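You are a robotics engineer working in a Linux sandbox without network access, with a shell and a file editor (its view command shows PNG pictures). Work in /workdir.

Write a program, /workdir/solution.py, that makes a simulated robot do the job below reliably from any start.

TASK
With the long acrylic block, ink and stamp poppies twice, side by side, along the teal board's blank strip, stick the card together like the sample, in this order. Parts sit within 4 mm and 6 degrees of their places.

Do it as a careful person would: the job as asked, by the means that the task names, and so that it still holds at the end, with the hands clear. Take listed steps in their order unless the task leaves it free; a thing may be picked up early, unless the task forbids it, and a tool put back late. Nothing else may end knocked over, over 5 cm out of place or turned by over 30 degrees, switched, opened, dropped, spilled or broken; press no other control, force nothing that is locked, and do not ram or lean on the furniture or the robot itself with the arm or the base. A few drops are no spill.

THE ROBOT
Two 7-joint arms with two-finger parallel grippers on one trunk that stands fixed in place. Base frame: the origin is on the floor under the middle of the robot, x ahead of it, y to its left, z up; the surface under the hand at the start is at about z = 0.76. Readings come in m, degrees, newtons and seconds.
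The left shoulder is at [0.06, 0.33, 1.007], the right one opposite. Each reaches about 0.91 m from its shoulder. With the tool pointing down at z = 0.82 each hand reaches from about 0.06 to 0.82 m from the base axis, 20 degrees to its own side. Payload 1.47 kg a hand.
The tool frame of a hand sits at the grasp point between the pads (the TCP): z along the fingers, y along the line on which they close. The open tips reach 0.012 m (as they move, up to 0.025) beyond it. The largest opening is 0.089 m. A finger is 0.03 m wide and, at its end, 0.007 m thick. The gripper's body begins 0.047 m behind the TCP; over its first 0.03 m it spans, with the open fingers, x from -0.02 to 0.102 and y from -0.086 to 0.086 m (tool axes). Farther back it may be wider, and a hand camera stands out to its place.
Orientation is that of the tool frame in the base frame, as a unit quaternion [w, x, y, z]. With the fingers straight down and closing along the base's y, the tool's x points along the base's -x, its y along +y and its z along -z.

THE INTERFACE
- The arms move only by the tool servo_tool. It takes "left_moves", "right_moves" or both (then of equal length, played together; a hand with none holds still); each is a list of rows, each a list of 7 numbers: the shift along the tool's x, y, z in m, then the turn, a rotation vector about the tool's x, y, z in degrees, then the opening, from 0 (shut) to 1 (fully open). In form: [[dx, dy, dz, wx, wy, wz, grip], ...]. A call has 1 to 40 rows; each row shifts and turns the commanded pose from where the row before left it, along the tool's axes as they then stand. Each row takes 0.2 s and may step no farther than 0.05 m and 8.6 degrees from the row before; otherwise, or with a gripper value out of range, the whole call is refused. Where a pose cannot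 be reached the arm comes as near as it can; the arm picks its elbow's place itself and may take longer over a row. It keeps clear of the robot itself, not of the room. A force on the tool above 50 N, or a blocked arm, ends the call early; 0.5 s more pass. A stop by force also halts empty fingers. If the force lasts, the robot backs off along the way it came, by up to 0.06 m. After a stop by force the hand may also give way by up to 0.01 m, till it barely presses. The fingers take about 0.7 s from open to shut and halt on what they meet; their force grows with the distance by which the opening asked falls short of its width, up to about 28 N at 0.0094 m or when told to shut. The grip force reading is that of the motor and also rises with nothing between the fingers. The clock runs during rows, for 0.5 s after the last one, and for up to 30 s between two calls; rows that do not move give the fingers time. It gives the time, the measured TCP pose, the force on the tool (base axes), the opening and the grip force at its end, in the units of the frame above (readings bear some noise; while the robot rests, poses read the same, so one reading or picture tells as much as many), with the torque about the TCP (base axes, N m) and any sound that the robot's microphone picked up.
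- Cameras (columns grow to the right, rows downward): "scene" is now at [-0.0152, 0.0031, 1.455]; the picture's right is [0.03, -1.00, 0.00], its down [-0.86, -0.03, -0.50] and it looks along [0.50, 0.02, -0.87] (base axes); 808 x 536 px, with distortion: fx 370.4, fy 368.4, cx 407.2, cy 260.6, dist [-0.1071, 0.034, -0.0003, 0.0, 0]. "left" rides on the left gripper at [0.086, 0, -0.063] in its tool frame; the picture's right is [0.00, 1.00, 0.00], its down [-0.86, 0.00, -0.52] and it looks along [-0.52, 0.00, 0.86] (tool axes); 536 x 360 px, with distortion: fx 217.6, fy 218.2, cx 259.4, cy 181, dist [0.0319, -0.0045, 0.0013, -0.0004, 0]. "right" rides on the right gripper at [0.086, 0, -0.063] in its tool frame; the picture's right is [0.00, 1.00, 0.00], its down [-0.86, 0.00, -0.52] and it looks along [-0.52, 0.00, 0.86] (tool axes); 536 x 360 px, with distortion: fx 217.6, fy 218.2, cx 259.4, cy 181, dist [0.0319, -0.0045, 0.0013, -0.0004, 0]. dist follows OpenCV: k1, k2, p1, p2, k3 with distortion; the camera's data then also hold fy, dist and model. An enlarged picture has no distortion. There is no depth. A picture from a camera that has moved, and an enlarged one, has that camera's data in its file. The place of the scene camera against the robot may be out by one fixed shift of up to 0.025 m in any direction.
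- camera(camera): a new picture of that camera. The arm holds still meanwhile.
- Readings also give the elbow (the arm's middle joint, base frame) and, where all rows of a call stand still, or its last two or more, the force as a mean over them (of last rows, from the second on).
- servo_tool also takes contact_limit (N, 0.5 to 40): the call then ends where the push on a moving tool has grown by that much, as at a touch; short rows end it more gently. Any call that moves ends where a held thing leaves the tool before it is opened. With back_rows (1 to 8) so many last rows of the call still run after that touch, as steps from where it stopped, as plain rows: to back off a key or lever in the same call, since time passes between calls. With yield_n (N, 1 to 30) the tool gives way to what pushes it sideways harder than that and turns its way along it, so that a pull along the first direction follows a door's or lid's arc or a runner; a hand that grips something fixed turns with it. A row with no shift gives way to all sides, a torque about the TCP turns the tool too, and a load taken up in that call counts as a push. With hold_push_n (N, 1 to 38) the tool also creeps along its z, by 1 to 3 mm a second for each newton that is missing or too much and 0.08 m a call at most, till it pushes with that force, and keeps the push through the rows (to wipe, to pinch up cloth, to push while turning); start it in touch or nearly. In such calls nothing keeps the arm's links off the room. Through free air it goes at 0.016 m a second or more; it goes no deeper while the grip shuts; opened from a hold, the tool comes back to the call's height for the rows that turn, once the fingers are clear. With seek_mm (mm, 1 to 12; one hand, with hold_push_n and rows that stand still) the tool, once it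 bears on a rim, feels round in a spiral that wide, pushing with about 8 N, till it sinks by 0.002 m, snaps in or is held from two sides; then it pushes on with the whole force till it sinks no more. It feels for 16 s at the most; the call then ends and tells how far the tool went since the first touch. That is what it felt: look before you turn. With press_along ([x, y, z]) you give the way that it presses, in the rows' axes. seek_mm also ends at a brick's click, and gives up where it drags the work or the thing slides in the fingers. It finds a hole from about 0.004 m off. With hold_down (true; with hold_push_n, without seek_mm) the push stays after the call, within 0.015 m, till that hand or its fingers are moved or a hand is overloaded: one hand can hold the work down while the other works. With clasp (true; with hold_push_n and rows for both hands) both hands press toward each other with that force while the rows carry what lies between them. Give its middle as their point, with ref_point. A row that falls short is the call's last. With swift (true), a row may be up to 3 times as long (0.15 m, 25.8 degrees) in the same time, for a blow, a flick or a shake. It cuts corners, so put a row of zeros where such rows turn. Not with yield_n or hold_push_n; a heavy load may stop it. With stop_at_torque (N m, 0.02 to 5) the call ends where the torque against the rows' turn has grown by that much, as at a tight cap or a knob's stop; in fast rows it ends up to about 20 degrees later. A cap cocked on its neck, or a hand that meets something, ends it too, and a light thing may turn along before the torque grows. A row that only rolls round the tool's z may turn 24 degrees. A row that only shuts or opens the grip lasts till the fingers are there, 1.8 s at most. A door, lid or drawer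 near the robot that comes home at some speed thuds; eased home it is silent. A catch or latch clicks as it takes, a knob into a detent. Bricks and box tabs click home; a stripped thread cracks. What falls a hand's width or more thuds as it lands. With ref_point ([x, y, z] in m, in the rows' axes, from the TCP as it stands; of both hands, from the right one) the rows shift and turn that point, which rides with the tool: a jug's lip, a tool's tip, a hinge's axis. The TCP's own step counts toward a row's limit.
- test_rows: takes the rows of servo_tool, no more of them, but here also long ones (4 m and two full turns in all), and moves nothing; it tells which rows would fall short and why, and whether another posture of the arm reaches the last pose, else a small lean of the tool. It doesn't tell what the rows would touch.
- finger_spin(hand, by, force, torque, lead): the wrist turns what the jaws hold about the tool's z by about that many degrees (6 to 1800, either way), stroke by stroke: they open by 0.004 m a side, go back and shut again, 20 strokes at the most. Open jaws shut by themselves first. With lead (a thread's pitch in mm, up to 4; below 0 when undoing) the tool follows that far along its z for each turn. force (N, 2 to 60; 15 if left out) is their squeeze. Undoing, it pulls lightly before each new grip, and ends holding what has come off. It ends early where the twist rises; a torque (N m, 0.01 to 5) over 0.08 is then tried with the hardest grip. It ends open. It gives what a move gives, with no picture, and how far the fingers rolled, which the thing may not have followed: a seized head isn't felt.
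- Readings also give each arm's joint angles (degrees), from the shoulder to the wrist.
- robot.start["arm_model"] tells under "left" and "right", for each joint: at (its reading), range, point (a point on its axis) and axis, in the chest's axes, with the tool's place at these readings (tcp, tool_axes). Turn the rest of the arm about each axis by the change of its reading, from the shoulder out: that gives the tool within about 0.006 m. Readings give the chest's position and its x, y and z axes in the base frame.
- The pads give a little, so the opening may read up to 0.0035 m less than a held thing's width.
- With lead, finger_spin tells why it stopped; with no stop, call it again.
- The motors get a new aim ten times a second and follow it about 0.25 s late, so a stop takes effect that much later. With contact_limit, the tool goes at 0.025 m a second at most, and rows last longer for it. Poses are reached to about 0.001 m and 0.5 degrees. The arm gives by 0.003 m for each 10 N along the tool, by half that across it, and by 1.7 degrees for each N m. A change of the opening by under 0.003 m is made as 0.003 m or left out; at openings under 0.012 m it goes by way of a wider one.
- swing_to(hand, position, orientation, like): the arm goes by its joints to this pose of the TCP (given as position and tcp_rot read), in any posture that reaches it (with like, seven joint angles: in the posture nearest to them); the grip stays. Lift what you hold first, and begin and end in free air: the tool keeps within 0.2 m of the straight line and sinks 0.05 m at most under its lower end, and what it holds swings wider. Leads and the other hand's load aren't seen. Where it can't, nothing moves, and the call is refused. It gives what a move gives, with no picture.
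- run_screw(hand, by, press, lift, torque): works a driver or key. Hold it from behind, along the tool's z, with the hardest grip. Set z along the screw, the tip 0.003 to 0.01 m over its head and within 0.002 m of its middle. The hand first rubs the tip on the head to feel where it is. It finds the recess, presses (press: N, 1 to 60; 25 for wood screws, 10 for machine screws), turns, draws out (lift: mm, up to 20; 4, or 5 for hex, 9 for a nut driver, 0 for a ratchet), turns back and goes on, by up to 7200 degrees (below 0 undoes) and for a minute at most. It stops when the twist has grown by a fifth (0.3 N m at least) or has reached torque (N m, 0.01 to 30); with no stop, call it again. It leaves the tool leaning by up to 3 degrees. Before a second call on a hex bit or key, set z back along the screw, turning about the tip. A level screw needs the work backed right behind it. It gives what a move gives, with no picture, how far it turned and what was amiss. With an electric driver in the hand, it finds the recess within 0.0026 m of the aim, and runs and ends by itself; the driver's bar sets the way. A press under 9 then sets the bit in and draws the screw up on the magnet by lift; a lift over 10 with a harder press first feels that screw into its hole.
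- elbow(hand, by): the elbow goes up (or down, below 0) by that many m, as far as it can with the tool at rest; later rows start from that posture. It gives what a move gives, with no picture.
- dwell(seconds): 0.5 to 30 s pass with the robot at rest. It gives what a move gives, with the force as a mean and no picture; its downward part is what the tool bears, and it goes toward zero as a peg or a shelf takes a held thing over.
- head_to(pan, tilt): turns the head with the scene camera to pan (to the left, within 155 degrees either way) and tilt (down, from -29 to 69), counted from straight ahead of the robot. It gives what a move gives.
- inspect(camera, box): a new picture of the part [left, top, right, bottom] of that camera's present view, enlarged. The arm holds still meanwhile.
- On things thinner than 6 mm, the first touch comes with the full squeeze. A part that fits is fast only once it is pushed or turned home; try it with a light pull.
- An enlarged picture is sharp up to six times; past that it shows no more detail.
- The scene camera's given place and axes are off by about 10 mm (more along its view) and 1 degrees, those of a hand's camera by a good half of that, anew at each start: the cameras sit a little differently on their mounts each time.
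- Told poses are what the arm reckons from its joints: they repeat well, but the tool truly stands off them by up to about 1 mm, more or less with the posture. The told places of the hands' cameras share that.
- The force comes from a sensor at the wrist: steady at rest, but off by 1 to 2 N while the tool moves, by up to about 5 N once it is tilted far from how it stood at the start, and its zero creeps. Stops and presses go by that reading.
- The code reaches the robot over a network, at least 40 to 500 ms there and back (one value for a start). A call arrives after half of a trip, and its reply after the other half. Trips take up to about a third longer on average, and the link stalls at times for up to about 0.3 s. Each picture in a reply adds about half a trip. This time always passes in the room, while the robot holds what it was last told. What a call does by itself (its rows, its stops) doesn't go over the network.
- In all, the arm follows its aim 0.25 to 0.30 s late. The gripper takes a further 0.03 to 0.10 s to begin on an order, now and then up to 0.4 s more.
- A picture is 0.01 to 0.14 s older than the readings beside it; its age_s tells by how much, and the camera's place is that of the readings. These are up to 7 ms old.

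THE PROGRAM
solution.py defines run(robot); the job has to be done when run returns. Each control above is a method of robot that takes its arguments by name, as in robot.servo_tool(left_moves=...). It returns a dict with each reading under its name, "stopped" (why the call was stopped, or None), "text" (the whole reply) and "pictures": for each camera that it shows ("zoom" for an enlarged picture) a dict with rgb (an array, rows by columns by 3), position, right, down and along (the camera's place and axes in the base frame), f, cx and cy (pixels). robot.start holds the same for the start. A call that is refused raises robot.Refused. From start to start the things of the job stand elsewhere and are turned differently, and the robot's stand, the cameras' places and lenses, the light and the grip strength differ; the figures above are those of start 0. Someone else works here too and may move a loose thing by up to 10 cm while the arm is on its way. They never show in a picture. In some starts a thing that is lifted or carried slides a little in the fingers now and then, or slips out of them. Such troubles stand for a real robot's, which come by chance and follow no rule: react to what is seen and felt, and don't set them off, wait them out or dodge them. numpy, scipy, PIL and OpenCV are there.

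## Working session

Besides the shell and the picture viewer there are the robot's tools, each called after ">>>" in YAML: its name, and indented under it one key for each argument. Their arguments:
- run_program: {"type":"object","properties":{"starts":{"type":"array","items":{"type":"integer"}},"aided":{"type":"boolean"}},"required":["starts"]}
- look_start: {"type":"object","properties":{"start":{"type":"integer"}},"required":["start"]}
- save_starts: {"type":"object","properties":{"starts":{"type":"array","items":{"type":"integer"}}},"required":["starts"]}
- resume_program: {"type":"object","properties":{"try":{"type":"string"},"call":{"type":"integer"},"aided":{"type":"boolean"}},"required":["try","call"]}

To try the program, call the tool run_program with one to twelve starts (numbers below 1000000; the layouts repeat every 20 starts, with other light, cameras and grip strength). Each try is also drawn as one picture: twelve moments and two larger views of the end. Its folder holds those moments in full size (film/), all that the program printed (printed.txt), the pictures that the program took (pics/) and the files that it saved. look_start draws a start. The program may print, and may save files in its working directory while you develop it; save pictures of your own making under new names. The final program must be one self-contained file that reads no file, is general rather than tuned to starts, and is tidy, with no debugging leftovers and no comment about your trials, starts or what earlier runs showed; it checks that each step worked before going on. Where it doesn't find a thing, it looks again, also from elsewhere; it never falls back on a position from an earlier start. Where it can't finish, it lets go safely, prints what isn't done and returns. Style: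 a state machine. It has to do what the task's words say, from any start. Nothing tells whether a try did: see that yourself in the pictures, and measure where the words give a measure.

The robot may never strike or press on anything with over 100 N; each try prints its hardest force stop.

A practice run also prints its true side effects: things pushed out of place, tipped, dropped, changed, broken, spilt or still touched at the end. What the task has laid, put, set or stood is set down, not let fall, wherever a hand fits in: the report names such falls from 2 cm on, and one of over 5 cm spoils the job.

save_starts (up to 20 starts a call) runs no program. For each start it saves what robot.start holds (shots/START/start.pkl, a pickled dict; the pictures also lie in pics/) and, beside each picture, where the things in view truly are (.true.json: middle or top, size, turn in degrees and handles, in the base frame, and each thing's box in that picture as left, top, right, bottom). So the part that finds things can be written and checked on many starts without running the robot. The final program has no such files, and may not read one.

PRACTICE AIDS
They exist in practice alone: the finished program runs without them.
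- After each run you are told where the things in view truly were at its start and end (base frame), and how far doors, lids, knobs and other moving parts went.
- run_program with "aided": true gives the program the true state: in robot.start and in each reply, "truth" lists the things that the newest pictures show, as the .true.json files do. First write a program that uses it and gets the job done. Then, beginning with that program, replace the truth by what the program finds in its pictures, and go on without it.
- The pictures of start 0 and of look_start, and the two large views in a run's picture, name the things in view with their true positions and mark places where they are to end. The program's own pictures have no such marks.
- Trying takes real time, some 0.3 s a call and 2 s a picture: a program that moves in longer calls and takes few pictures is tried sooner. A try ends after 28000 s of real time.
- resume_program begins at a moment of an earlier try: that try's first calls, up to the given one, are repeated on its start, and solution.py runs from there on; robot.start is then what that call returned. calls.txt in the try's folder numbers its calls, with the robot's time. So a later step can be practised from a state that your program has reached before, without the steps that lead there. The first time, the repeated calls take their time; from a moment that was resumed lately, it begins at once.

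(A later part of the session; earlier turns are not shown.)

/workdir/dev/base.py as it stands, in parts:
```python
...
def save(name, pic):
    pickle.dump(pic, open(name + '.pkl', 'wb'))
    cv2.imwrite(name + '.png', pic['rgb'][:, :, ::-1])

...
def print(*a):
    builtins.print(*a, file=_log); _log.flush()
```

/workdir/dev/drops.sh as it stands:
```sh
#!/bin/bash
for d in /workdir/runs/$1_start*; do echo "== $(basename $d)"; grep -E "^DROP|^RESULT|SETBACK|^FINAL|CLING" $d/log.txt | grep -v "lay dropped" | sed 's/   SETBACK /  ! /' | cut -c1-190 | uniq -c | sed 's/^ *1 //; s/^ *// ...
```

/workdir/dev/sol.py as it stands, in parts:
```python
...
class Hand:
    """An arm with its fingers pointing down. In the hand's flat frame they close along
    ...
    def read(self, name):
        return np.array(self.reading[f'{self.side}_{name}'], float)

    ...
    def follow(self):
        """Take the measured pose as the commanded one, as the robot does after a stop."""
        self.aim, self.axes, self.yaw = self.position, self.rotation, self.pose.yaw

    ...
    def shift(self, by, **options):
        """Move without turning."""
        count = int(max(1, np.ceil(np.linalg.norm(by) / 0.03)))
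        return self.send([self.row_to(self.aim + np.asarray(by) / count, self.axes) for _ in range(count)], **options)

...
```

```bash
cd /workdir; dev/drops.sh 075 | cut -c1-140; ls dev dev/parts*; ls runs/079_start*/ runs/080_start*/ | head -40
```

```text
== 075_start11
DROP strip at (18.4,-144.6,-0.1)
! pick the fingers landed on something at the strip
! pick the fingers missed the strip
RESULT strip ok picks 4 nudges 0 err (0.2,1.2,-0.9)
DROP lower border at (58.1,-171.2,-0.9)
7   ! pick the fingers landed on something at the lower border
RESULT lower border FAILED picks 8 nudges 0 at (59.0,-171.8,-1.1) base 771.0
DROP upper border at (18.8,-4.7,-0.0)
RESULT upper border ok picks 2 nudges 0 err (2.2,-0.8,-0.8)
DROP orange poppy at (-7.7,-52.0,0.0)
RESULT orange poppy ok picks 2 nudges 0 err (-0.2,0.2,-0.7)
DROP red poppy at (18.2,196.7,-0.9)
RESULT red poppy ok picks 2 nudges 0 err (-1.2,-0.4,-0.1)
DROP banner at (19.0,152.9,0.4)
RESULT banner ok picks 2 nudges 0 err (0.4,1.3,-0.1)
DROP orange poppy's centre at (18.4,19.7,-0.1)
RESULT orange poppy's centre ok picks 2 nudges 0 err (0.7,1.0,0.4)
DROP red poppy's centre at (-3.8,198.4,-0.0)
RESULT red poppy's centre ok picks 2 nudges 0 err (0.7,-1.4,0.1)
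FINAL card [0.295, 0.159, 0.772] -90.0 | blastr 1,1,-1,z2 | redbor 10,-171,-1,z0 | redbor 3,-1,-1,z2 | greban 1,1,0,z2 | redpop -1,0,1,z2 | 
== 075_start3
DROP strip at (18.0,-115.9,0.1)
! pick the fingers missed the strip
RESULT strip ok picks 3 nudges 0 err (0.3,2.2,-1.1)
DROP lower border at (17.9,-96.9,-0.0)
5   ! pick the fingers landed on something at the lower border
! pick the fingers missed the lower border
! pick the fingers landed on something at the lower border
RESULT lower border FAILED picks 8 nudges 0 at (55.7,-150.2,-3.7) base 771.0
DROP upper border at (17.6,-61.7,-0.2)
RESULT upper border ok picks 2 nudges 2 err (2.2,-0.5,-0.4)
DROP orange poppy at (18.0,116.8,-0.4)
! pick the fingers landed on something at the orange poppy
RESULT orange poppy ok picks 3 nudges 0 err (0.3,1.1,-2.3)
DROP red poppy at (-5.8,-21.0,0.0)
8   ! recover the red poppy is nowhere in sight
RESULT red poppy FAILED picks 1 nudges 0 at (-5.2,-20.7,0.3) base 778.8
DROP banner at (-26.2,32.0,0.0)
RESULT banner ok picks 1 nudges 1 err (13.8,0.8,-1.4)
DROP orange poppy's centre at (17.3,8.4,0.0)
RESULT orange poppy's centre ok picks 2 nudges 0 err (0.5,1.1,0.3)
FINAL card [0.443, 0.159, 0.772] -90.0 | blastr 1,3,-1,z2 | redbor 10,-149,-4,z0 | redbor 2,-1,-1,z2 | greban 14,1,-2,z2 | redpop 24,40,203,
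== 075_start5
DROP strip at (19.0,-78.4,-0.2)
RESULT strip ok picks 2 nudges 0 err (-0.1,0.3,-0.5)
DROP lower border at (40.9,-171.1,0.0)
RESULT lower border ok picks 2 nudges 0 err (-0.9,-0.0,0.1)
DROP upper border at (18.4,-130.5,0.0)
RESULT upper border ok picks 2 nudges 1 err (1.9,0.3,0.2)
DROP orange poppy at (19.4,93.9,-0.4)
RESULT orange poppy ok picks 2 nudges 0 err (-1.3,-0.4,1.4)
DROP red poppy at (19.7,191.6,-0.9)
RESULT red poppy ok picks 2 nudges 0 err (-0.3,-0.2,-0.0)
DROP banner at (18.7,81.9,0.2)
! pick the fingers missed the banner
RESULT banner ok picks 3 nudges 0 err (-0.8,0.3,-0.3)
DROP orange poppy's centre at (18.8,19.9,-0.0)
RESULT orange poppy's centre ok picks 2 nudges 0 err (0.4,-0.8,-0.0)
DROP red poppy's centre at (19.2,91.7,-0.0)
! lay stopped in row 3 (left hand): the held thing left the tool; the commanded pose is now the measured one
7   ! find the red poppy's centre is not seen clearly
RESULT red poppy's centre FAILED picks 2 nudges 0 at (-58.4,-39.1,0.1) base 778.8
FINAL card [0.446, 0.11, 0.772] -90.0 | blastr -0,0,-1,z2 | redbor -2,0,0,z2 | redbor 1,0,0,z2 | greban -1,-0,-1,z2 | redpop -1,-0,-1,z2 | o
== 075_start7
DROP strip at (16.7,-35.1,0.0)
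RESULT strip ok picks 2 nudges 0 err (0.2,0.8,-0.1)
DROP lower border at (17.0,-124.5,0.3)
RESULT lower border ok picks 2 nudges 0 err (-1.3,0.4,-0.1)
DROP upper border at (17.0,-87.8,-0.0)
RESULT upper border ok picks 2 nudges 0 err (2.0,0.1,0.3)
DROP orange poppy at (43.6,126.3,-0.5)
RESULT orange poppy ok picks 2 nudges 0 err (-1.9,-0.2,-2.6)
DROP red poppy at (24.7,198.6,-0.1)
RESULT red poppy ok picks 2 nudges 0 err (-1.0,0.2,-0.9)
DROP banner at (66.3,159.5,0.5)
! lay stopped in row 7 (left hand): the held thing left the tool; the commanded pose is now the measured one
RESULT banner ok picks 3 nudges 0 err (0.1,-0.2,0.0)
DROP orange poppy's centre at (17.6,0.9,0.1)
RESULT orange poppy's centre ok picks 2 nudges 0 err (-2.0,-0.1,-0.1)
DROP red poppy's centre at (17.3,137.5,-0.1)
! lay stopped in row 2 (left hand): the held thing left the tool; the commanded pose is now the measured one
! find the red poppy's centre is nowhere in sight
6   ! recover the red poppy's centre is nowhere in sight
RESULT red poppy's centre FAILED picks 2 nudges 1 at (-44.2,-19.1,-0.1) base 778.8
FINAL card [0.342, 0.06, 0.772] -89.0 | blastr 0,-0,-1,z2 | redbor -1,0,-1,z2 | redbor 1,-1,0,z2 | greban -0,-0,0,z2 | redpop -1,-0,-1,z2 | 
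dev:
base.py
brief.sh
build.sh
cal10.py
cal_test.py
cam.py
cds.py
collect.py
core0.py
devopts.py
drops.sh
droptest.py
droptest2.py
ds.py
ed.py
exp1.py
exp10.py
exp11.py
exp12.py
exp13.py
exp14.py
exp15.py
exp2.py
exp20.py
exp21.py
exp22.py
exp23.py
exp24.py
exp25.py
exp26.py
exp3.py
exp30.py
exp31.py
exp32.py
exp33.py
exp34.py
exp35.py
exp4.py
exp5.py
exp6.py
exp7.py
exp8.py
exp9.py
explib.py
final_v74.py
geo1.py
geo2.py
judge.py
keep_dev.py
laid.sh
lib2.py
log.txt
mkexp.sh
mkres.sh
mont.py
ortho.py
parts
parts_v29
parts_v44
parts_v56
parts_v68
parts_v74
pics.py
resume_parts.py
resume_probe.py
resume_tilt.py
resume_tilt2.py
sol.py
stats.py
sum.sh
t2.py
t3.py
t4.py
t5.py
t6.py
t_vis.py
tilt.py
tilt_hook.py
vis.py
wrap.py

dev/parts:
p1_geometry.py
p2_vision.py
p3_things.py
p4_hand.py
p5_job.py

dev/parts_v29:
p1_geometry.py
p2_vision.py
p3_things.py
p4_hand.py
p5_job.py

dev/parts_v44:
p1_geometry.py
p2_vision.py
p3_things.py
p4_hand.py
p5_job.py

dev/parts_v56:
p1_geometry.py
p2_vision.py
p3_things.py
p4_hand.py
p5_job.py

dev/parts_v68:
p1_geometry.py
p2_vision.py
p3_things.py
p4_hand.py
p5_job.py

dev/parts_v74:
p1_geometry.py
p2_vision.py
p3_things.py
p4_hand.py
p5_job.py
runs/079_start13/:
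calls.txt
exp.txt
film
film.png
pics
printed.txt
solution.py

runs/079_start18/:
calls.txt
exp.txt
film
film.png
pics
printed.txt
solution.py

runs/079_start6/:
calls.txt
exp.txt
film
film.png
pics
printed.txt
solution.py

runs/080_start13/:
calls.txt
exp.txt
film
film.png
pics
printed.txt
solution.py

runs/080_start18/:
calls.txt
exp.txt
film
```

```bash
cd /workdir/runs; for s in 5 7; do echo == $s; awk '/^DROP red poppy.s centre/{f=1} f' 075_start$s/log.txt | grep -vE "^   pic|base (760|772.6|775|781)|true (blank|red dotted|green|orange|cream|sample|teal)" | cut -c1-170 | head -64; done
```

```text
== 5
DROP red poppy's centre at (19.2,91.7,-0.0)
   SETBACK lay dropped
RECOVER red poppy's centre call 821 t 1013.3 cpu 85
      true black poppy centre: (406, 57, 777, -91, 0)
   see red poppy's centre (465.2,196.0,0.2) q 0.73 near (465.5,201.6,0.2) base 778.8 card (18.5,86.4,-0.0)
   see red poppy's centre (465.9,200.2,0.2) q 0.82 near (465.5,204.8,0.2) base 771.0 card (19.2,90.6,-0.0)
   see red poppy's centre (465.6,199.8,0.2) q 0.80 near (465.5,204.8,0.2) base 771.0 card (18.9,90.2,-0.0)
   see red poppy's centre (465.9,197.3,0.2) q 0.80 near (465.5,204.8,0.2) base 778.8 card (19.2,87.7,-0.0)
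   see red poppy's centre (465.6,195.3,0.2) q 0.77 near (465.5,204.8,0.2) base 778.8 card (18.9,85.7,-0.0)
FIND red poppy's centre call 830 t 1023.2 cpu 87
   see red poppy's centre (465.8,199.4,0.2) q 0.85 near (465.6,199.8,0.2) base 771.0 card (19.1,89.8,-0.0)
   LAID red poppy's centre pressed False err (59.1,110.8,-0.0) gap 13.6
PICK red poppy's centre call 832 t 1026.1 cpu 87
   settle off [-0.2, -0.4, -0.2] yaw -0.1 n 835 j7 -94.0
   touch True at [466.8, 199.5, 798.5] tip 772.6 low 795.9 F [-0.2, 0.5, 0.2]
   open 8.0 gap 11.5 gf 17.4 at [465.8, 199.8, 798.5] F [-3.1, 0.6, 1.4]
   see red poppy's centre (467.8,198.8,0.0) q 0.58 near (465.8,199.8,0.0) base 771.0 card (21.1,89.2,-0.1)
   held (-0.4,-2.2,-75.0) hang 27.5 gap 11.5 gf 17.4
      true black poppy centre: (466, 199, 790, -86, 0)
LAY red poppy's centre call 842 t 1036.2 cpu 87
   STOP 843 stopped in row 3 (left hand): the held thing left the tool; the commanded pose is now the measured one
      true black poppy centre: (476, 196, 777, -100, 94)
   SETBACK lay stopped in row 3 (left hand): the held thing left the tool; the commanded pose is now the measured one
RECOVER red poppy's centre call 843 t 1037.2 cpu 87
   see red poppy's centre None q 0.53 near (466.1,151.1,0.3) base 778.8
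   see red poppy's centre None q 0.55 near (466.1,151.1,0.3) base 778.8
   see red poppy's centre None q 0.53 near (466.1,151.1,0.3) base 778.8
   see red poppy's centre (392.8,70.8,0.3) q 0.82 near (466.1,151.1,0.3) base 771.0 card (-54.3,-38.5,0.1)
   see red poppy's centre None q 0.20 near (392.8,70.8,0.3) base 771.0
   see red poppy's centre None q 0.21 near (392.8,70.8,0.3) base 771.0
   see red poppy's centre None q 0.42 near (392.8,70.8,0.3) base 778.8
   see red poppy's centre None q 0.55 near (392.8,70.8,0.3) base 778.8
FIND red poppy's centre call 860 t 1058.6 cpu 90
   see red poppy's centre None q 0.29 near (392.8,70.8,0.3) base 771.0
   see red poppy's centre None q 0.52 near (392.8,70.8,0.3) base 778.8
   see red poppy's centre None q 0.64 near (392.8,70.8,0.3) base 778.8
   see red poppy's centre None q 0.51 near (392.8,70.8,0.3) base 778.8
   see red poppy's centre (392.8,71.1,0.3) q 0.82 near (392.8,70.8,0.3) base 771.0 card (-54.3,-38.3,0.1)
   see red poppy's centre None q 0.04 near (392.8,71.1,0.3) base 771.0
   see red poppy's centre None q 0.47 near (392.8,71.1,0.3) base 771.0
   see red poppy's centre None q 0.41 near (392.8,71.1,0.3) base 778.8
   see red poppy's centre None q 0.47 near (392.8,71.1,0.3) base 778.8
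   see red poppy's centre None q 0.36 near (392.8,71.1,0.3) base 771.0
   see red poppy's centre None q 0.48 near (392.8,71.1,0.3) base 778.8
   see red poppy's centre None q 0.56 near (392.8,71.1,0.3) base 778.8
   see red poppy's centre None q 0.52 near (392.8,71.1,0.3) base 778.8
   see red poppy's centre (392.8,71.1,0.3) q 0.82 near (392.8,71.1,0.3) base 771.0 card (-54.3,-38.3,0.1)
   see red poppy's centre None q 0.29 near (392.8,71.1,0.3) base 771.0
   see red poppy's centre None q 0.48 near (392.8,71.1,0.3) base 771.0
   see red poppy's centre None q 0.40 near (392.8,71.1,0.3) base 778.8
   see red poppy's centre None q 0.23 near (392.8,71.1,0.3) base 778.8
   see red poppy's centre None q 0.33 near (392.8,71.1,0.3) base 771.0
   see red poppy's centre None q 0.48 near (392.8,71.1,0.3) base 778.8
   see red poppy's centre None q 0.52 near (392.8,71.1,0.3) base 778.8
   see red poppy's centre None q 0.53 near (392.8,71.1,0.3) base 778.8
   see red poppy's centre (392.8,70.8,0.3) q 0.82 near (392.8,71.1,0.3) base 771.0 card (-54.3,-38.5,0.1)
   see red poppy's centre None q 0.25 near (392.8,70.8,0.3) base 771.0
   see red poppy's centre None q 0.48 near (392.8,70.8,0.3) base 771.0
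   see red poppy's centre None q 0.41 near (392.8,70.8,0.3) base 778.8
   see red poppy's centre None q 0.21 near (392.8,70.8,0.3) base 778.8
   see red poppy's centre None q 0.38 near (392.8,70.8,0.3) base 771.0
   see red poppy's centre None q 0.51 near (392.8,70.8,0.3) base 778.8
   see red poppy's centre None q 0.55 near (392.8,70.8,0.3) base 778.8
   see red poppy's centre None q 0.50 near (392.8,70.8,0.3) base 778.8
== 7
DROP red poppy's centre at (17.3,137.5,-0.1)
   SETBACK lay dropped
RECOVER red poppy's centre call 772 t 972.6 cpu 83
   see red poppy's centre (355.8,193.9,0.5) q 0.77 near (357.4,196.7,0.5) base 778.8 card (15.4,134.3,-0.0)
   see red poppy's centre (355.5,198.0,0.5) q 0.87 near (355.5,203.7,0.5) base 771.0 card (15.3,138.5,-0.0)
   see red poppy's centre (355.5,197.8,0.5) q 0.83 near (355.5,203.7,0.5) base 771.0 card (15.3,138.3,-0.0)
   see red poppy's centre (355.6,195.2,0.5) q 0.85 near (355.5,203.7,0.5) base 778.8 card (15.3,135.7,-0.0)
   see red poppy's centre (355.6,193.0,0.5) q 0.80 near (355.5,203.7,0.5) base 778.8 card (15.3,133.4,-0.0)
FIND red poppy's centre call 781 t 981.0 cpu 85
   see red poppy's centre (355.5,198.1,0.5) q 0.87 near (355.5,197.8,0.5) base 771.0 card (15.3,138.5,-0.0)
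   LAID red poppy's centre pressed False err (55.3,159.5,-0.0) gap 61.8
PICK red poppy's centre call 783 t 983.6 cpu 85
   settle off [0.7, -0.2, -0.5] yaw -0.0 n 788 j7 -62.8
   touch True at [356.3, 197.8, 797.2] tip 771.3 low 795.9 F [0.4, 0.8, 0.4]
      true black poppy centre: (356, 198, 773, -90, 0)
   open 8.0 gap 11.5 gf 15.5 at [356.3, 197.8, 797.2] F [0.7, 1.0, 0.2]
   see red poppy's centre None q 0.53 near (356.3,197.8,0.5) base 771.0
   held (0.0,0.0,-90.0) hang 26.2 gap 11.5 gf 15.5
      true black poppy centre: (356, 198, 790, -90, 0)
      true black poppy centre: (300, 7, 777, -91, 0)
LAY red poppy's centre call 794 t 994.9 cpu 85
      true black poppy centre: (359, 39, 789, -91, 0)
   STOP 796 stopped in row 2 (left hand): the held thing left the tool; the commanded pose is now the measured one
      true black poppy centre: (294, 43, 777, -159, 180)
   SETBACK lay stopped in row 2 (left hand): the held thing left the tool; the commanded pose is now the measured one
RECOVER red poppy's centre call 796 t 998.3 cpu 85
   see red poppy's centre (293.1,42.2,0.5) q 0.88 near (301.6,38.7,0.5) base 778.8 card (-48.6,-16.7,-0.0)
   see red poppy's centre (293.1,42.5,0.5) q 0.90 near (293.1,42.2,0.5) base 778.8 card (-48.6,-16.5,-0.0)
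   see red poppy's centre (293.1,42.0,0.5) q 0.88 near (293.1,42.2,0.5) base 778.8 card (-48.6,-17.0,-0.0)
FIND red poppy's centre call 805 t 1006.6 cpu 86
   see red poppy's centre (293.5,41.6,0.5) q 0.88 near (293.1,42.0,0.5) base 778.8 card (-48.2,-17.3,-0.0)
   cardfit (341.1,59.5,0.5) rel (-0.4,0.1,0.0)
NUDGE red poppy's centre call 808 t 1010.2 cpu 86
   aim (-40.5,-20.9,0.0)
   open 0.0 gap 0.0 gf 22.4 at [292.7, 41.9, 836.9] F [0.2, 0.9, 0.1]
   settle off [0.1, -0.3, -0.1] yaw 0.1 n 810 j7 -37.1
   touch False at [277.3, 41.6, 804.6] tip 779.3 low 804.9 F [0.4, -0.5, -0.4]
      true black poppy centre: (300, 44, 777, -158, 180)
   sweep [11.3, 0.1, 0.0] stop False at [-52.4, -17.1] z 779.3 F [-0.3, -0.5, -0.3]
      true black poppy centre: (297, 44, 777, -158, 179)
FIND red poppy's centre call 813 t 1015.8 cpu 86
      true black poppy centre: (292, 43, 806, -130, 114)
      true black poppy centre: (315, 41, 804, -116, 112)
      true black poppy centre: (300, 7, 777, -91, 0)
   see red poppy's centre None q 0.42 near (297.2,39.9,0.5) base 778.8
      true black poppy centre: (315, 41, 908, -156, 113)
      true black poppy centre: (315, 11, 908, -122, 111)
      true black poppy centre: (315, 11, 908, -126, 111)
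   see red poppy's centre None q 0.52 near (297.2,39.9,0.5) base 778.8
      true black poppy centre: (356, -69, 907, -126, 111)
      true black poppy centre: (356, -69, 907, -137, 111)
   see red poppy's centre None q 0.55 near (297.2,39.9,0.5) base 778.8
      true black poppy centre: (354, 101, 908, -123, 109)
      true black poppy centre: (300, 7, 777, -91, 0)
      true black poppy centre: (354, 101, 908, -125, 109)
   see red poppy's centre None q 0.53 near (297.2,39.9,0.5) base 778.8
      true black poppy centre: (367, 252, 1048, -117, 107)
      true black poppy centre: (369, 501, 1049, -131, 111)
      true black poppy centre: (369, 501, 1049, -133, 111)
      true black poppy centre: (369, 501, 1049, -133, 110)
   see red poppy's centre (403.4,-13.6,0.5) q 0.91 near (297.2,39.9,0.5) base 778.8 card (61.5,-73.6,-0.1)
      true black poppy centre: (369, 500, 1049, -151, 111)
      true black poppy centre: (300, 7, 777, -91, 0)
   see red poppy's centre (403.1,17.1,0.5) q 0.89 near (497.2,39.9,0.5) base 778.8 card (61.6,-42.9,-0.1)
```

```bash
cd /workdir; sed -n '1060,1075p' runs/077_start1/calls.txt | cut -c1-220; grep -n -B22 -A6 "at 99 N" runs/077_start1/log.txt | head -40 | cut -c1-200; cat dev/mkres.sh; sed -n '/    def pick/,/    def ink/p' dev/parts/p5_job.py
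```

```text
1060 1334.3 s camera
1061 1335.5 s servo_tool
1062 1336.3 s servo_tool
1063 1337.1 s servo_tool
1064 1338.0 s servo_tool
1065 1338.8 s servo_tool
1066 1340.0 s servo_tool
1067 1341.4 s servo_tool
1068 1342.2 s servo_tool
1069 1343.2 s servo_tool
1070 1343.3 s camera
1071 1344.0 s servo_tool
1072 1345.0 s servo_tool
1073 1346.6 s servo_tool
1074 1347.6 s servo_tool
1075 1351.0 s servo_tool
1718-   see red poppy (247.2,-85.4,0.3) q 0.97 near (247.4,-86.6,-0.9) base 771.0 card (-69.6,82.0,0.4)
1719-   see red poppy (247.8,-85.4,-0.9) q 0.97 near (247.4,-86.6,-0.9) base 771.0 card (-69.0,82.0,-0.8)
1720-   see red poppy (247.8,-85.7,-0.1) q 0.97 near (247.4,-86.6,-0.9) base 772.6 card (-69.0,81.7,0.0)
1721-   see red poppy (248.6,-85.9,-0.2) q 0.96 near (247.4,-86.6,-0.9) base 772.6 card (-68.2,81.5,-0.1)
1722-   see red poppy (248.6,-86.3,-0.2) q 0.94 near (247.4,-86.6,-0.9) base 775.0 card (-68.3,81.1,-0.1)
1723-   see red poppy (249.8,-86.9,-0.5) q 0.94 near (247.4,-86.6,-0.9) base 775.0 card (-67.0,80.5,-0.4)
1724-   see red poppy (249.5,-87.1,0.5) q 0.90 near (247.4,-86.6,-0.9) base 778.8 card (-67.3,80.3,0.6)
1725-   see red poppy (251.5,-88.2,-0.5) q 0.90 near (247.4,-86.6,-0.9) base 778.8 card (-65.3,79.2,-0.4)
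1726-   see red poppy (250.2,-87.7,0.2) q 0.87 near (247.4,-86.6,-0.9) base 781.2 card (-66.6,79.7,0.3)
1727-   see red poppy (252.7,-89.1,-0.6) q 0.87 near (247.4,-86.6,-0.9) base 781.2 card (-64.1,78.3,-0.5)
1728-FIND red poppy call 1057 t 1330.7 cpu 213
1729-   pic 336 call 1060
1730-   see red poppy (247.5,-85.4,-0.1) q 0.97 near (247.8,-85.4,-0.9) base 771.0 card (-69.3,82.0,0.0)
1731-   LAID red poppy pressed False err (-29.3,103.0,0.0) gap 44.3
1732-PICK red poppy call 1060 t 1334.2 cpu 214
1733-   settle off [-0.5, 0.1, 0.3] yaw -0.0 n 1065 j7 39.1
1734-   touch True at [251.7, -88.8, 800.5] tip 775.2 low 792.9 F [0.0, -0.2, 1.4]
1735-      true red paper poppy: (249, -83, 772, -91, 0)
1736-   open 20.0 gap 22.4 gf 18.1 at [252.6, -86.9, 800.5] F [1.5, 3.1, 5.7]
1737-   pic 337 call 1070
1738-   see red poppy (249.1,-84.2,-1.3) q 0.95 near (248.7,-84.5,0.1) base 771.0 card (-67.7,83.2,-1.2)
1739-   held (4.4,-0.1,-144.1) hang 29.5 gap 22.4 gf 18.1
1740:   STOP 1071 stopped in row 1 (left hand): the force on the tool passed its limit at 99 N (the readings are from after the stop); the commanded pose is now the measured one
1741-      true red paper poppy: (251, -83, 772, -92, 0)
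1742:   SETBACK pick stopped in row 1 (left hand): the force on the tool passed its limit at 99 N (the readings are from after the stop); the commanded pose is now the measured one
1743-RECOVER red poppy call 1071 t 1344.0 cpu 214
1744-   pic 338 call 1078
1745-   see red poppy (250.1,-78.4,-2.1) q 0.96 near (247.3,-85.6,0.0) base 760.0 card (-66.8,89.0,-2.0)
1746-   see red poppy (249.8,-84.7,-2.2) q 0.97 near (247.3,-85.6,0.0) base 772.6 card (-67.0,82.7,-2.1)
1747-   see red poppy (249.7,-88.0,-2.0) q 0.93 near (247.3,-85.6,0.0) base 778.8 card (-67.2,79.4,-1.9)
1748-   pic 339 call 1080
#!/bin/bash
# mkres.sh runs/NNN_startK file.py : program + logger + overrides; prints the call to resume at
cd /workdir; dev/mkexp.sh $1 /dev/null; cat dev/wrap.py >> solution.py
echo "STRIP_ERR = $(grep 'LAID strip pressed True' $1/log.txt | sed 's/.*err //; s/ gap.*//')" >> solution.py
cat $2 >> solution.py; grep "^NEXT strip" $1/log.txt
    def pick(self):
        thing, hand = self.thing, self.thing.hand
        if thing.picks >= MOST_PICKS:
            return State.FINISH
        thing.picks += 1
        pose = self.best_grip(thing)[0]
        thing.failed_grips.append(pose)
        pinch = thing.thickness == PAPER and (thing.base < STAND_Z or len(thing.failed_grips) > 1)
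        top = thing.base + thing.thickness + tip_reach(thing.width)      # the hand's height with the tips at its top
        hand.fly(pose, top + 0.02, self.opening_for(thing))
        if pinch:
            top += 2 * MM
            hand.settle(pose * Pose((-0.8 * TIPS_CORNER, 0)), top + 6 * MM)
            hand.lean((0, PINCH_LEAN))
            pose = hand.pose
        else:
            hand.settle(pose, top + 5 * MM)
        if hand.touch(top - thing.bite):
            swing = tip_reach(thing.width) - tip_reach(hand.opening)     # the tips sink as they close
            if hand.position[2] + swing > top - (12 * MM if thing is self.block else -MM):
                raise Setback(f'the fingers landed on something at the {thing.name}')
            hand.shift((0, 0, swing - pinch * PINCH_SINK))
        hand.set_opening(0 if thing is self.block else thing.width - 4 * MM)
        if not hand.holding:
            raise Setback(f'the fingers missed the {thing.name}')
        thing.failed_grips.clear()
        thing.held, thing.hang = pose.inverse() * thing.pose, hand.position[2] - thing.base
        thing.brushed, thing.nudges = False, 0
        if self.block_step is State.STAMP:
            self.block_step = State.INK
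        self.measure_grip(thing)
        hand.rise_to(self.carry_height(thing))
        return self.use_for(thing)

    def ink(self):
```

```bash
cd /workdir/dev; cat parts/p[1-5]_*.py > sol.py; cat > exp40.py <<'EOF'

out = open('exp.txt', 'w')
def log(*a): print(*a, file=out, flush=True)
def run(robot):
    h = Hand(robot, 'left'); h.opening = 0.020; h.follow()
    def show(tag):
        T = robot.camera(camera='left').get('truth', [])
        log(tag, np.round(h.position * 1000, 1), h.read('force'), h.read('ft_torque'), h.read('finger_gap'), h.read('joint angles'), h.reading.get('stopped'),
            [(t['name'][:9], [round(v * 1000) for v in t['centre']], t.get('tilt')) for t in T if t['name'][:5] in ('red p', 'teal ', 'cream')])
    show('start'); robot.camera(camera='scene')
    for k in range(4):
        try: hit = h.shift((0, 0, 0.004), contact_limit=15.0)
        except Setback as e: hit = e
        show(f'up {k} {hit}')
        if hit: break
    robot.camera(camera='scene')
EOF
cat sol.py exp40.py > ../solution.py
```

```text
(no output)
```

>>> resume_program:
  try: "077_start1"
  call: 1070
  aided: true

```text
start 1: the program ran to its end; ended at 1345 s after 5 calls; force stops 1, the hardest at 50 N; side effects: pc base is still touched; pc band is still touched; picture: runs/090_start1/film.png
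truly, at the start (base frame, m): long acrylic block middle [0.522, -0.349, 0.772], turned -148.0 degrees; blank strip middle [0.287, -0.162, 0.78], turned -90.0 degrees; red dotted border middle [0.365, -0.162, 0.78], turned -90.0 degrees; red dotted border middle [0.407, -0.162, 0.78], turned -90.0 degrees; green banner middle [0.403, 0.17, 0.78], turned -90.0 degrees; red paper poppy middle [0.343, 0.208, 0.78], turned -90.0 degrees; orange paper poppy middle [0.343, 0.136, 0.78], turned -90.0 degrees; black poppy centre middle [0.279, 0.208, 0.781], turned -90.0 degrees; black poppy centre middle [0.279, 0.136, 0.781], turned -90.0 degrees; sample card easel middle [0.404, 0.01, 0.831], turned -90.0 degrees; grid paper middle [0.636, 0.048, 0.763], its own corners [[0.497, 0.264, 0.763], [0.496, -0.168, 0.763], [0.775, -0.169, 0.763], [0.776, 0.263, 0.763]], 100% lying open; folded white card base middle [0.654, 0.072, 0.764], its own corners [[0.603, 0.142, 0.765], [0.603, 0.002, 0.765], [0.603, 0.002, 0.764], [0.603, 0.142, 0.764]], 52% lying open; white card strip middle [0.652, 0.045, 0.765], its own corners [[0.625, 0.116, 0.766], [0.622, -0.024, 0.765], [0.679, -0.025, 0.765], [0.682, 0.114, 0.766]], 100% lying open; dragonfly cling stamp middle [0.646, 0.198, 0.767], turned -79.0 degrees; black ink pad middle [0.349, -0.322, 0.769], turned -10.0 degrees; teal layout board middle [0.335, 0.01, 0.769], turned -90.0 degrees
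truly, at the end (base frame, m): long acrylic block middle [0.522, -0.348, 0.772], turned -148.0 degrees; blank strip middle [0.164, -0.139, 0.743], turned -90.0 degrees; red dotted border middle [0.091, -0.137, 0.741], turned -90.0 degrees; red dotted border middle [0.319, -0.145, 0.772], turned -90.0 degrees; green banner middle [0.402, 0.17, 0.78], turned -90.0 degrees; red paper poppy middle [0.251, -0.083, 0.772], turned -92.0 degrees; orange paper poppy middle [0.188, -0.19, 0.745], turned -85.0 degrees; black poppy centre middle [0.278, 0.208, 0.781], turned -90.0 degrees; black poppy centre middle [0.278, 0.136, 0.781], turned -90.0 degrees; teal layout board middle [0.334, 0.01, 0.769], turned -90.0 degrees; cream card base middle [0.15, -0.139, 0.741], turned -90.0 degrees; sample card easel middle [0.499, 0.025, 0.795], turned -90.0 degrees; black ink pad middle [0.35, -0.322, 0.769], turned -10.0 degrees; stamp cleaner spray trigger middle [0.498, -0.67, 0.94], turned to -0.0 degrees (shut 0.0, open 20.0); stamp cleaner spray middle [0.525, -0.685, 0.872], turned -30.0 degrees; stamp scrub pad middle [0.545, -0.55, 0.767], turned -93.0 degrees
truly, parts that move: plate of the stamping platform turns from 0 (shut) to 108 (open) degrees: -0.2 at the start, -0.2 to -0.2 on the way, -0.2 at the end; stamp cleaner spray trigger turns from 0 (shut) to 20 (open) degrees: -0 at the start, -0 to -0 on the way, -0 at the end
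```

```bash
cd /workdir; cp dev/final_v74.py solution.py; cat runs/090_start1/exp.txt; ls runs/090_start1/pics | tail -12; python3 - <<'EOF'
from PIL import Image
import glob
fs=sorted(glob.glob('/workdir/runs/090_start1/pics/*.png'), key=lambda f:int(f.split('/')[-1].split('_')[0]))[-4:]
W=Image.new('RGB',(1616,1072))
for i,f in enumerate(fs):
    W.paste(Image.open(f).convert('RGB').resize((808,536)),((i%2)*808,(i//2)*536))
W.save('/tmp/a.png')
EOF
```

```text
start [252.5 -86.7 800.2] [1.7 3.  5.9] [ 0.14 -0.05 -0.07] 0.0224 [ 37.6  11.7  27.6 138.2 -28.9  24.1  54.1] None []
up 0 stopped in row 1 (left hand): the held thing left the tool; the commanded pose is now the measured one [252.2 -86.5 802.6] [0.  0.2 0. ] [ 0.    0.   -0.04] 0.0198 [ 37.3  11.2  28.  138.2 -27.9  24.6  53.4] stopped in row 1 (left hand): the held thing left the tool; the commanded pose is now the measured one [('red paper', [251, -83, 772], 0), ('teal layo', [334, 10, 769], 0), ('cream car', [150, -139, 741], 0)]
1134_left.json
1134_left.png
1135_left.json
1135_left.png
1136_scene.json
1136_scene.png
1138_left.json
1138_left.png
1139_scene.json
1139_scene.png
```

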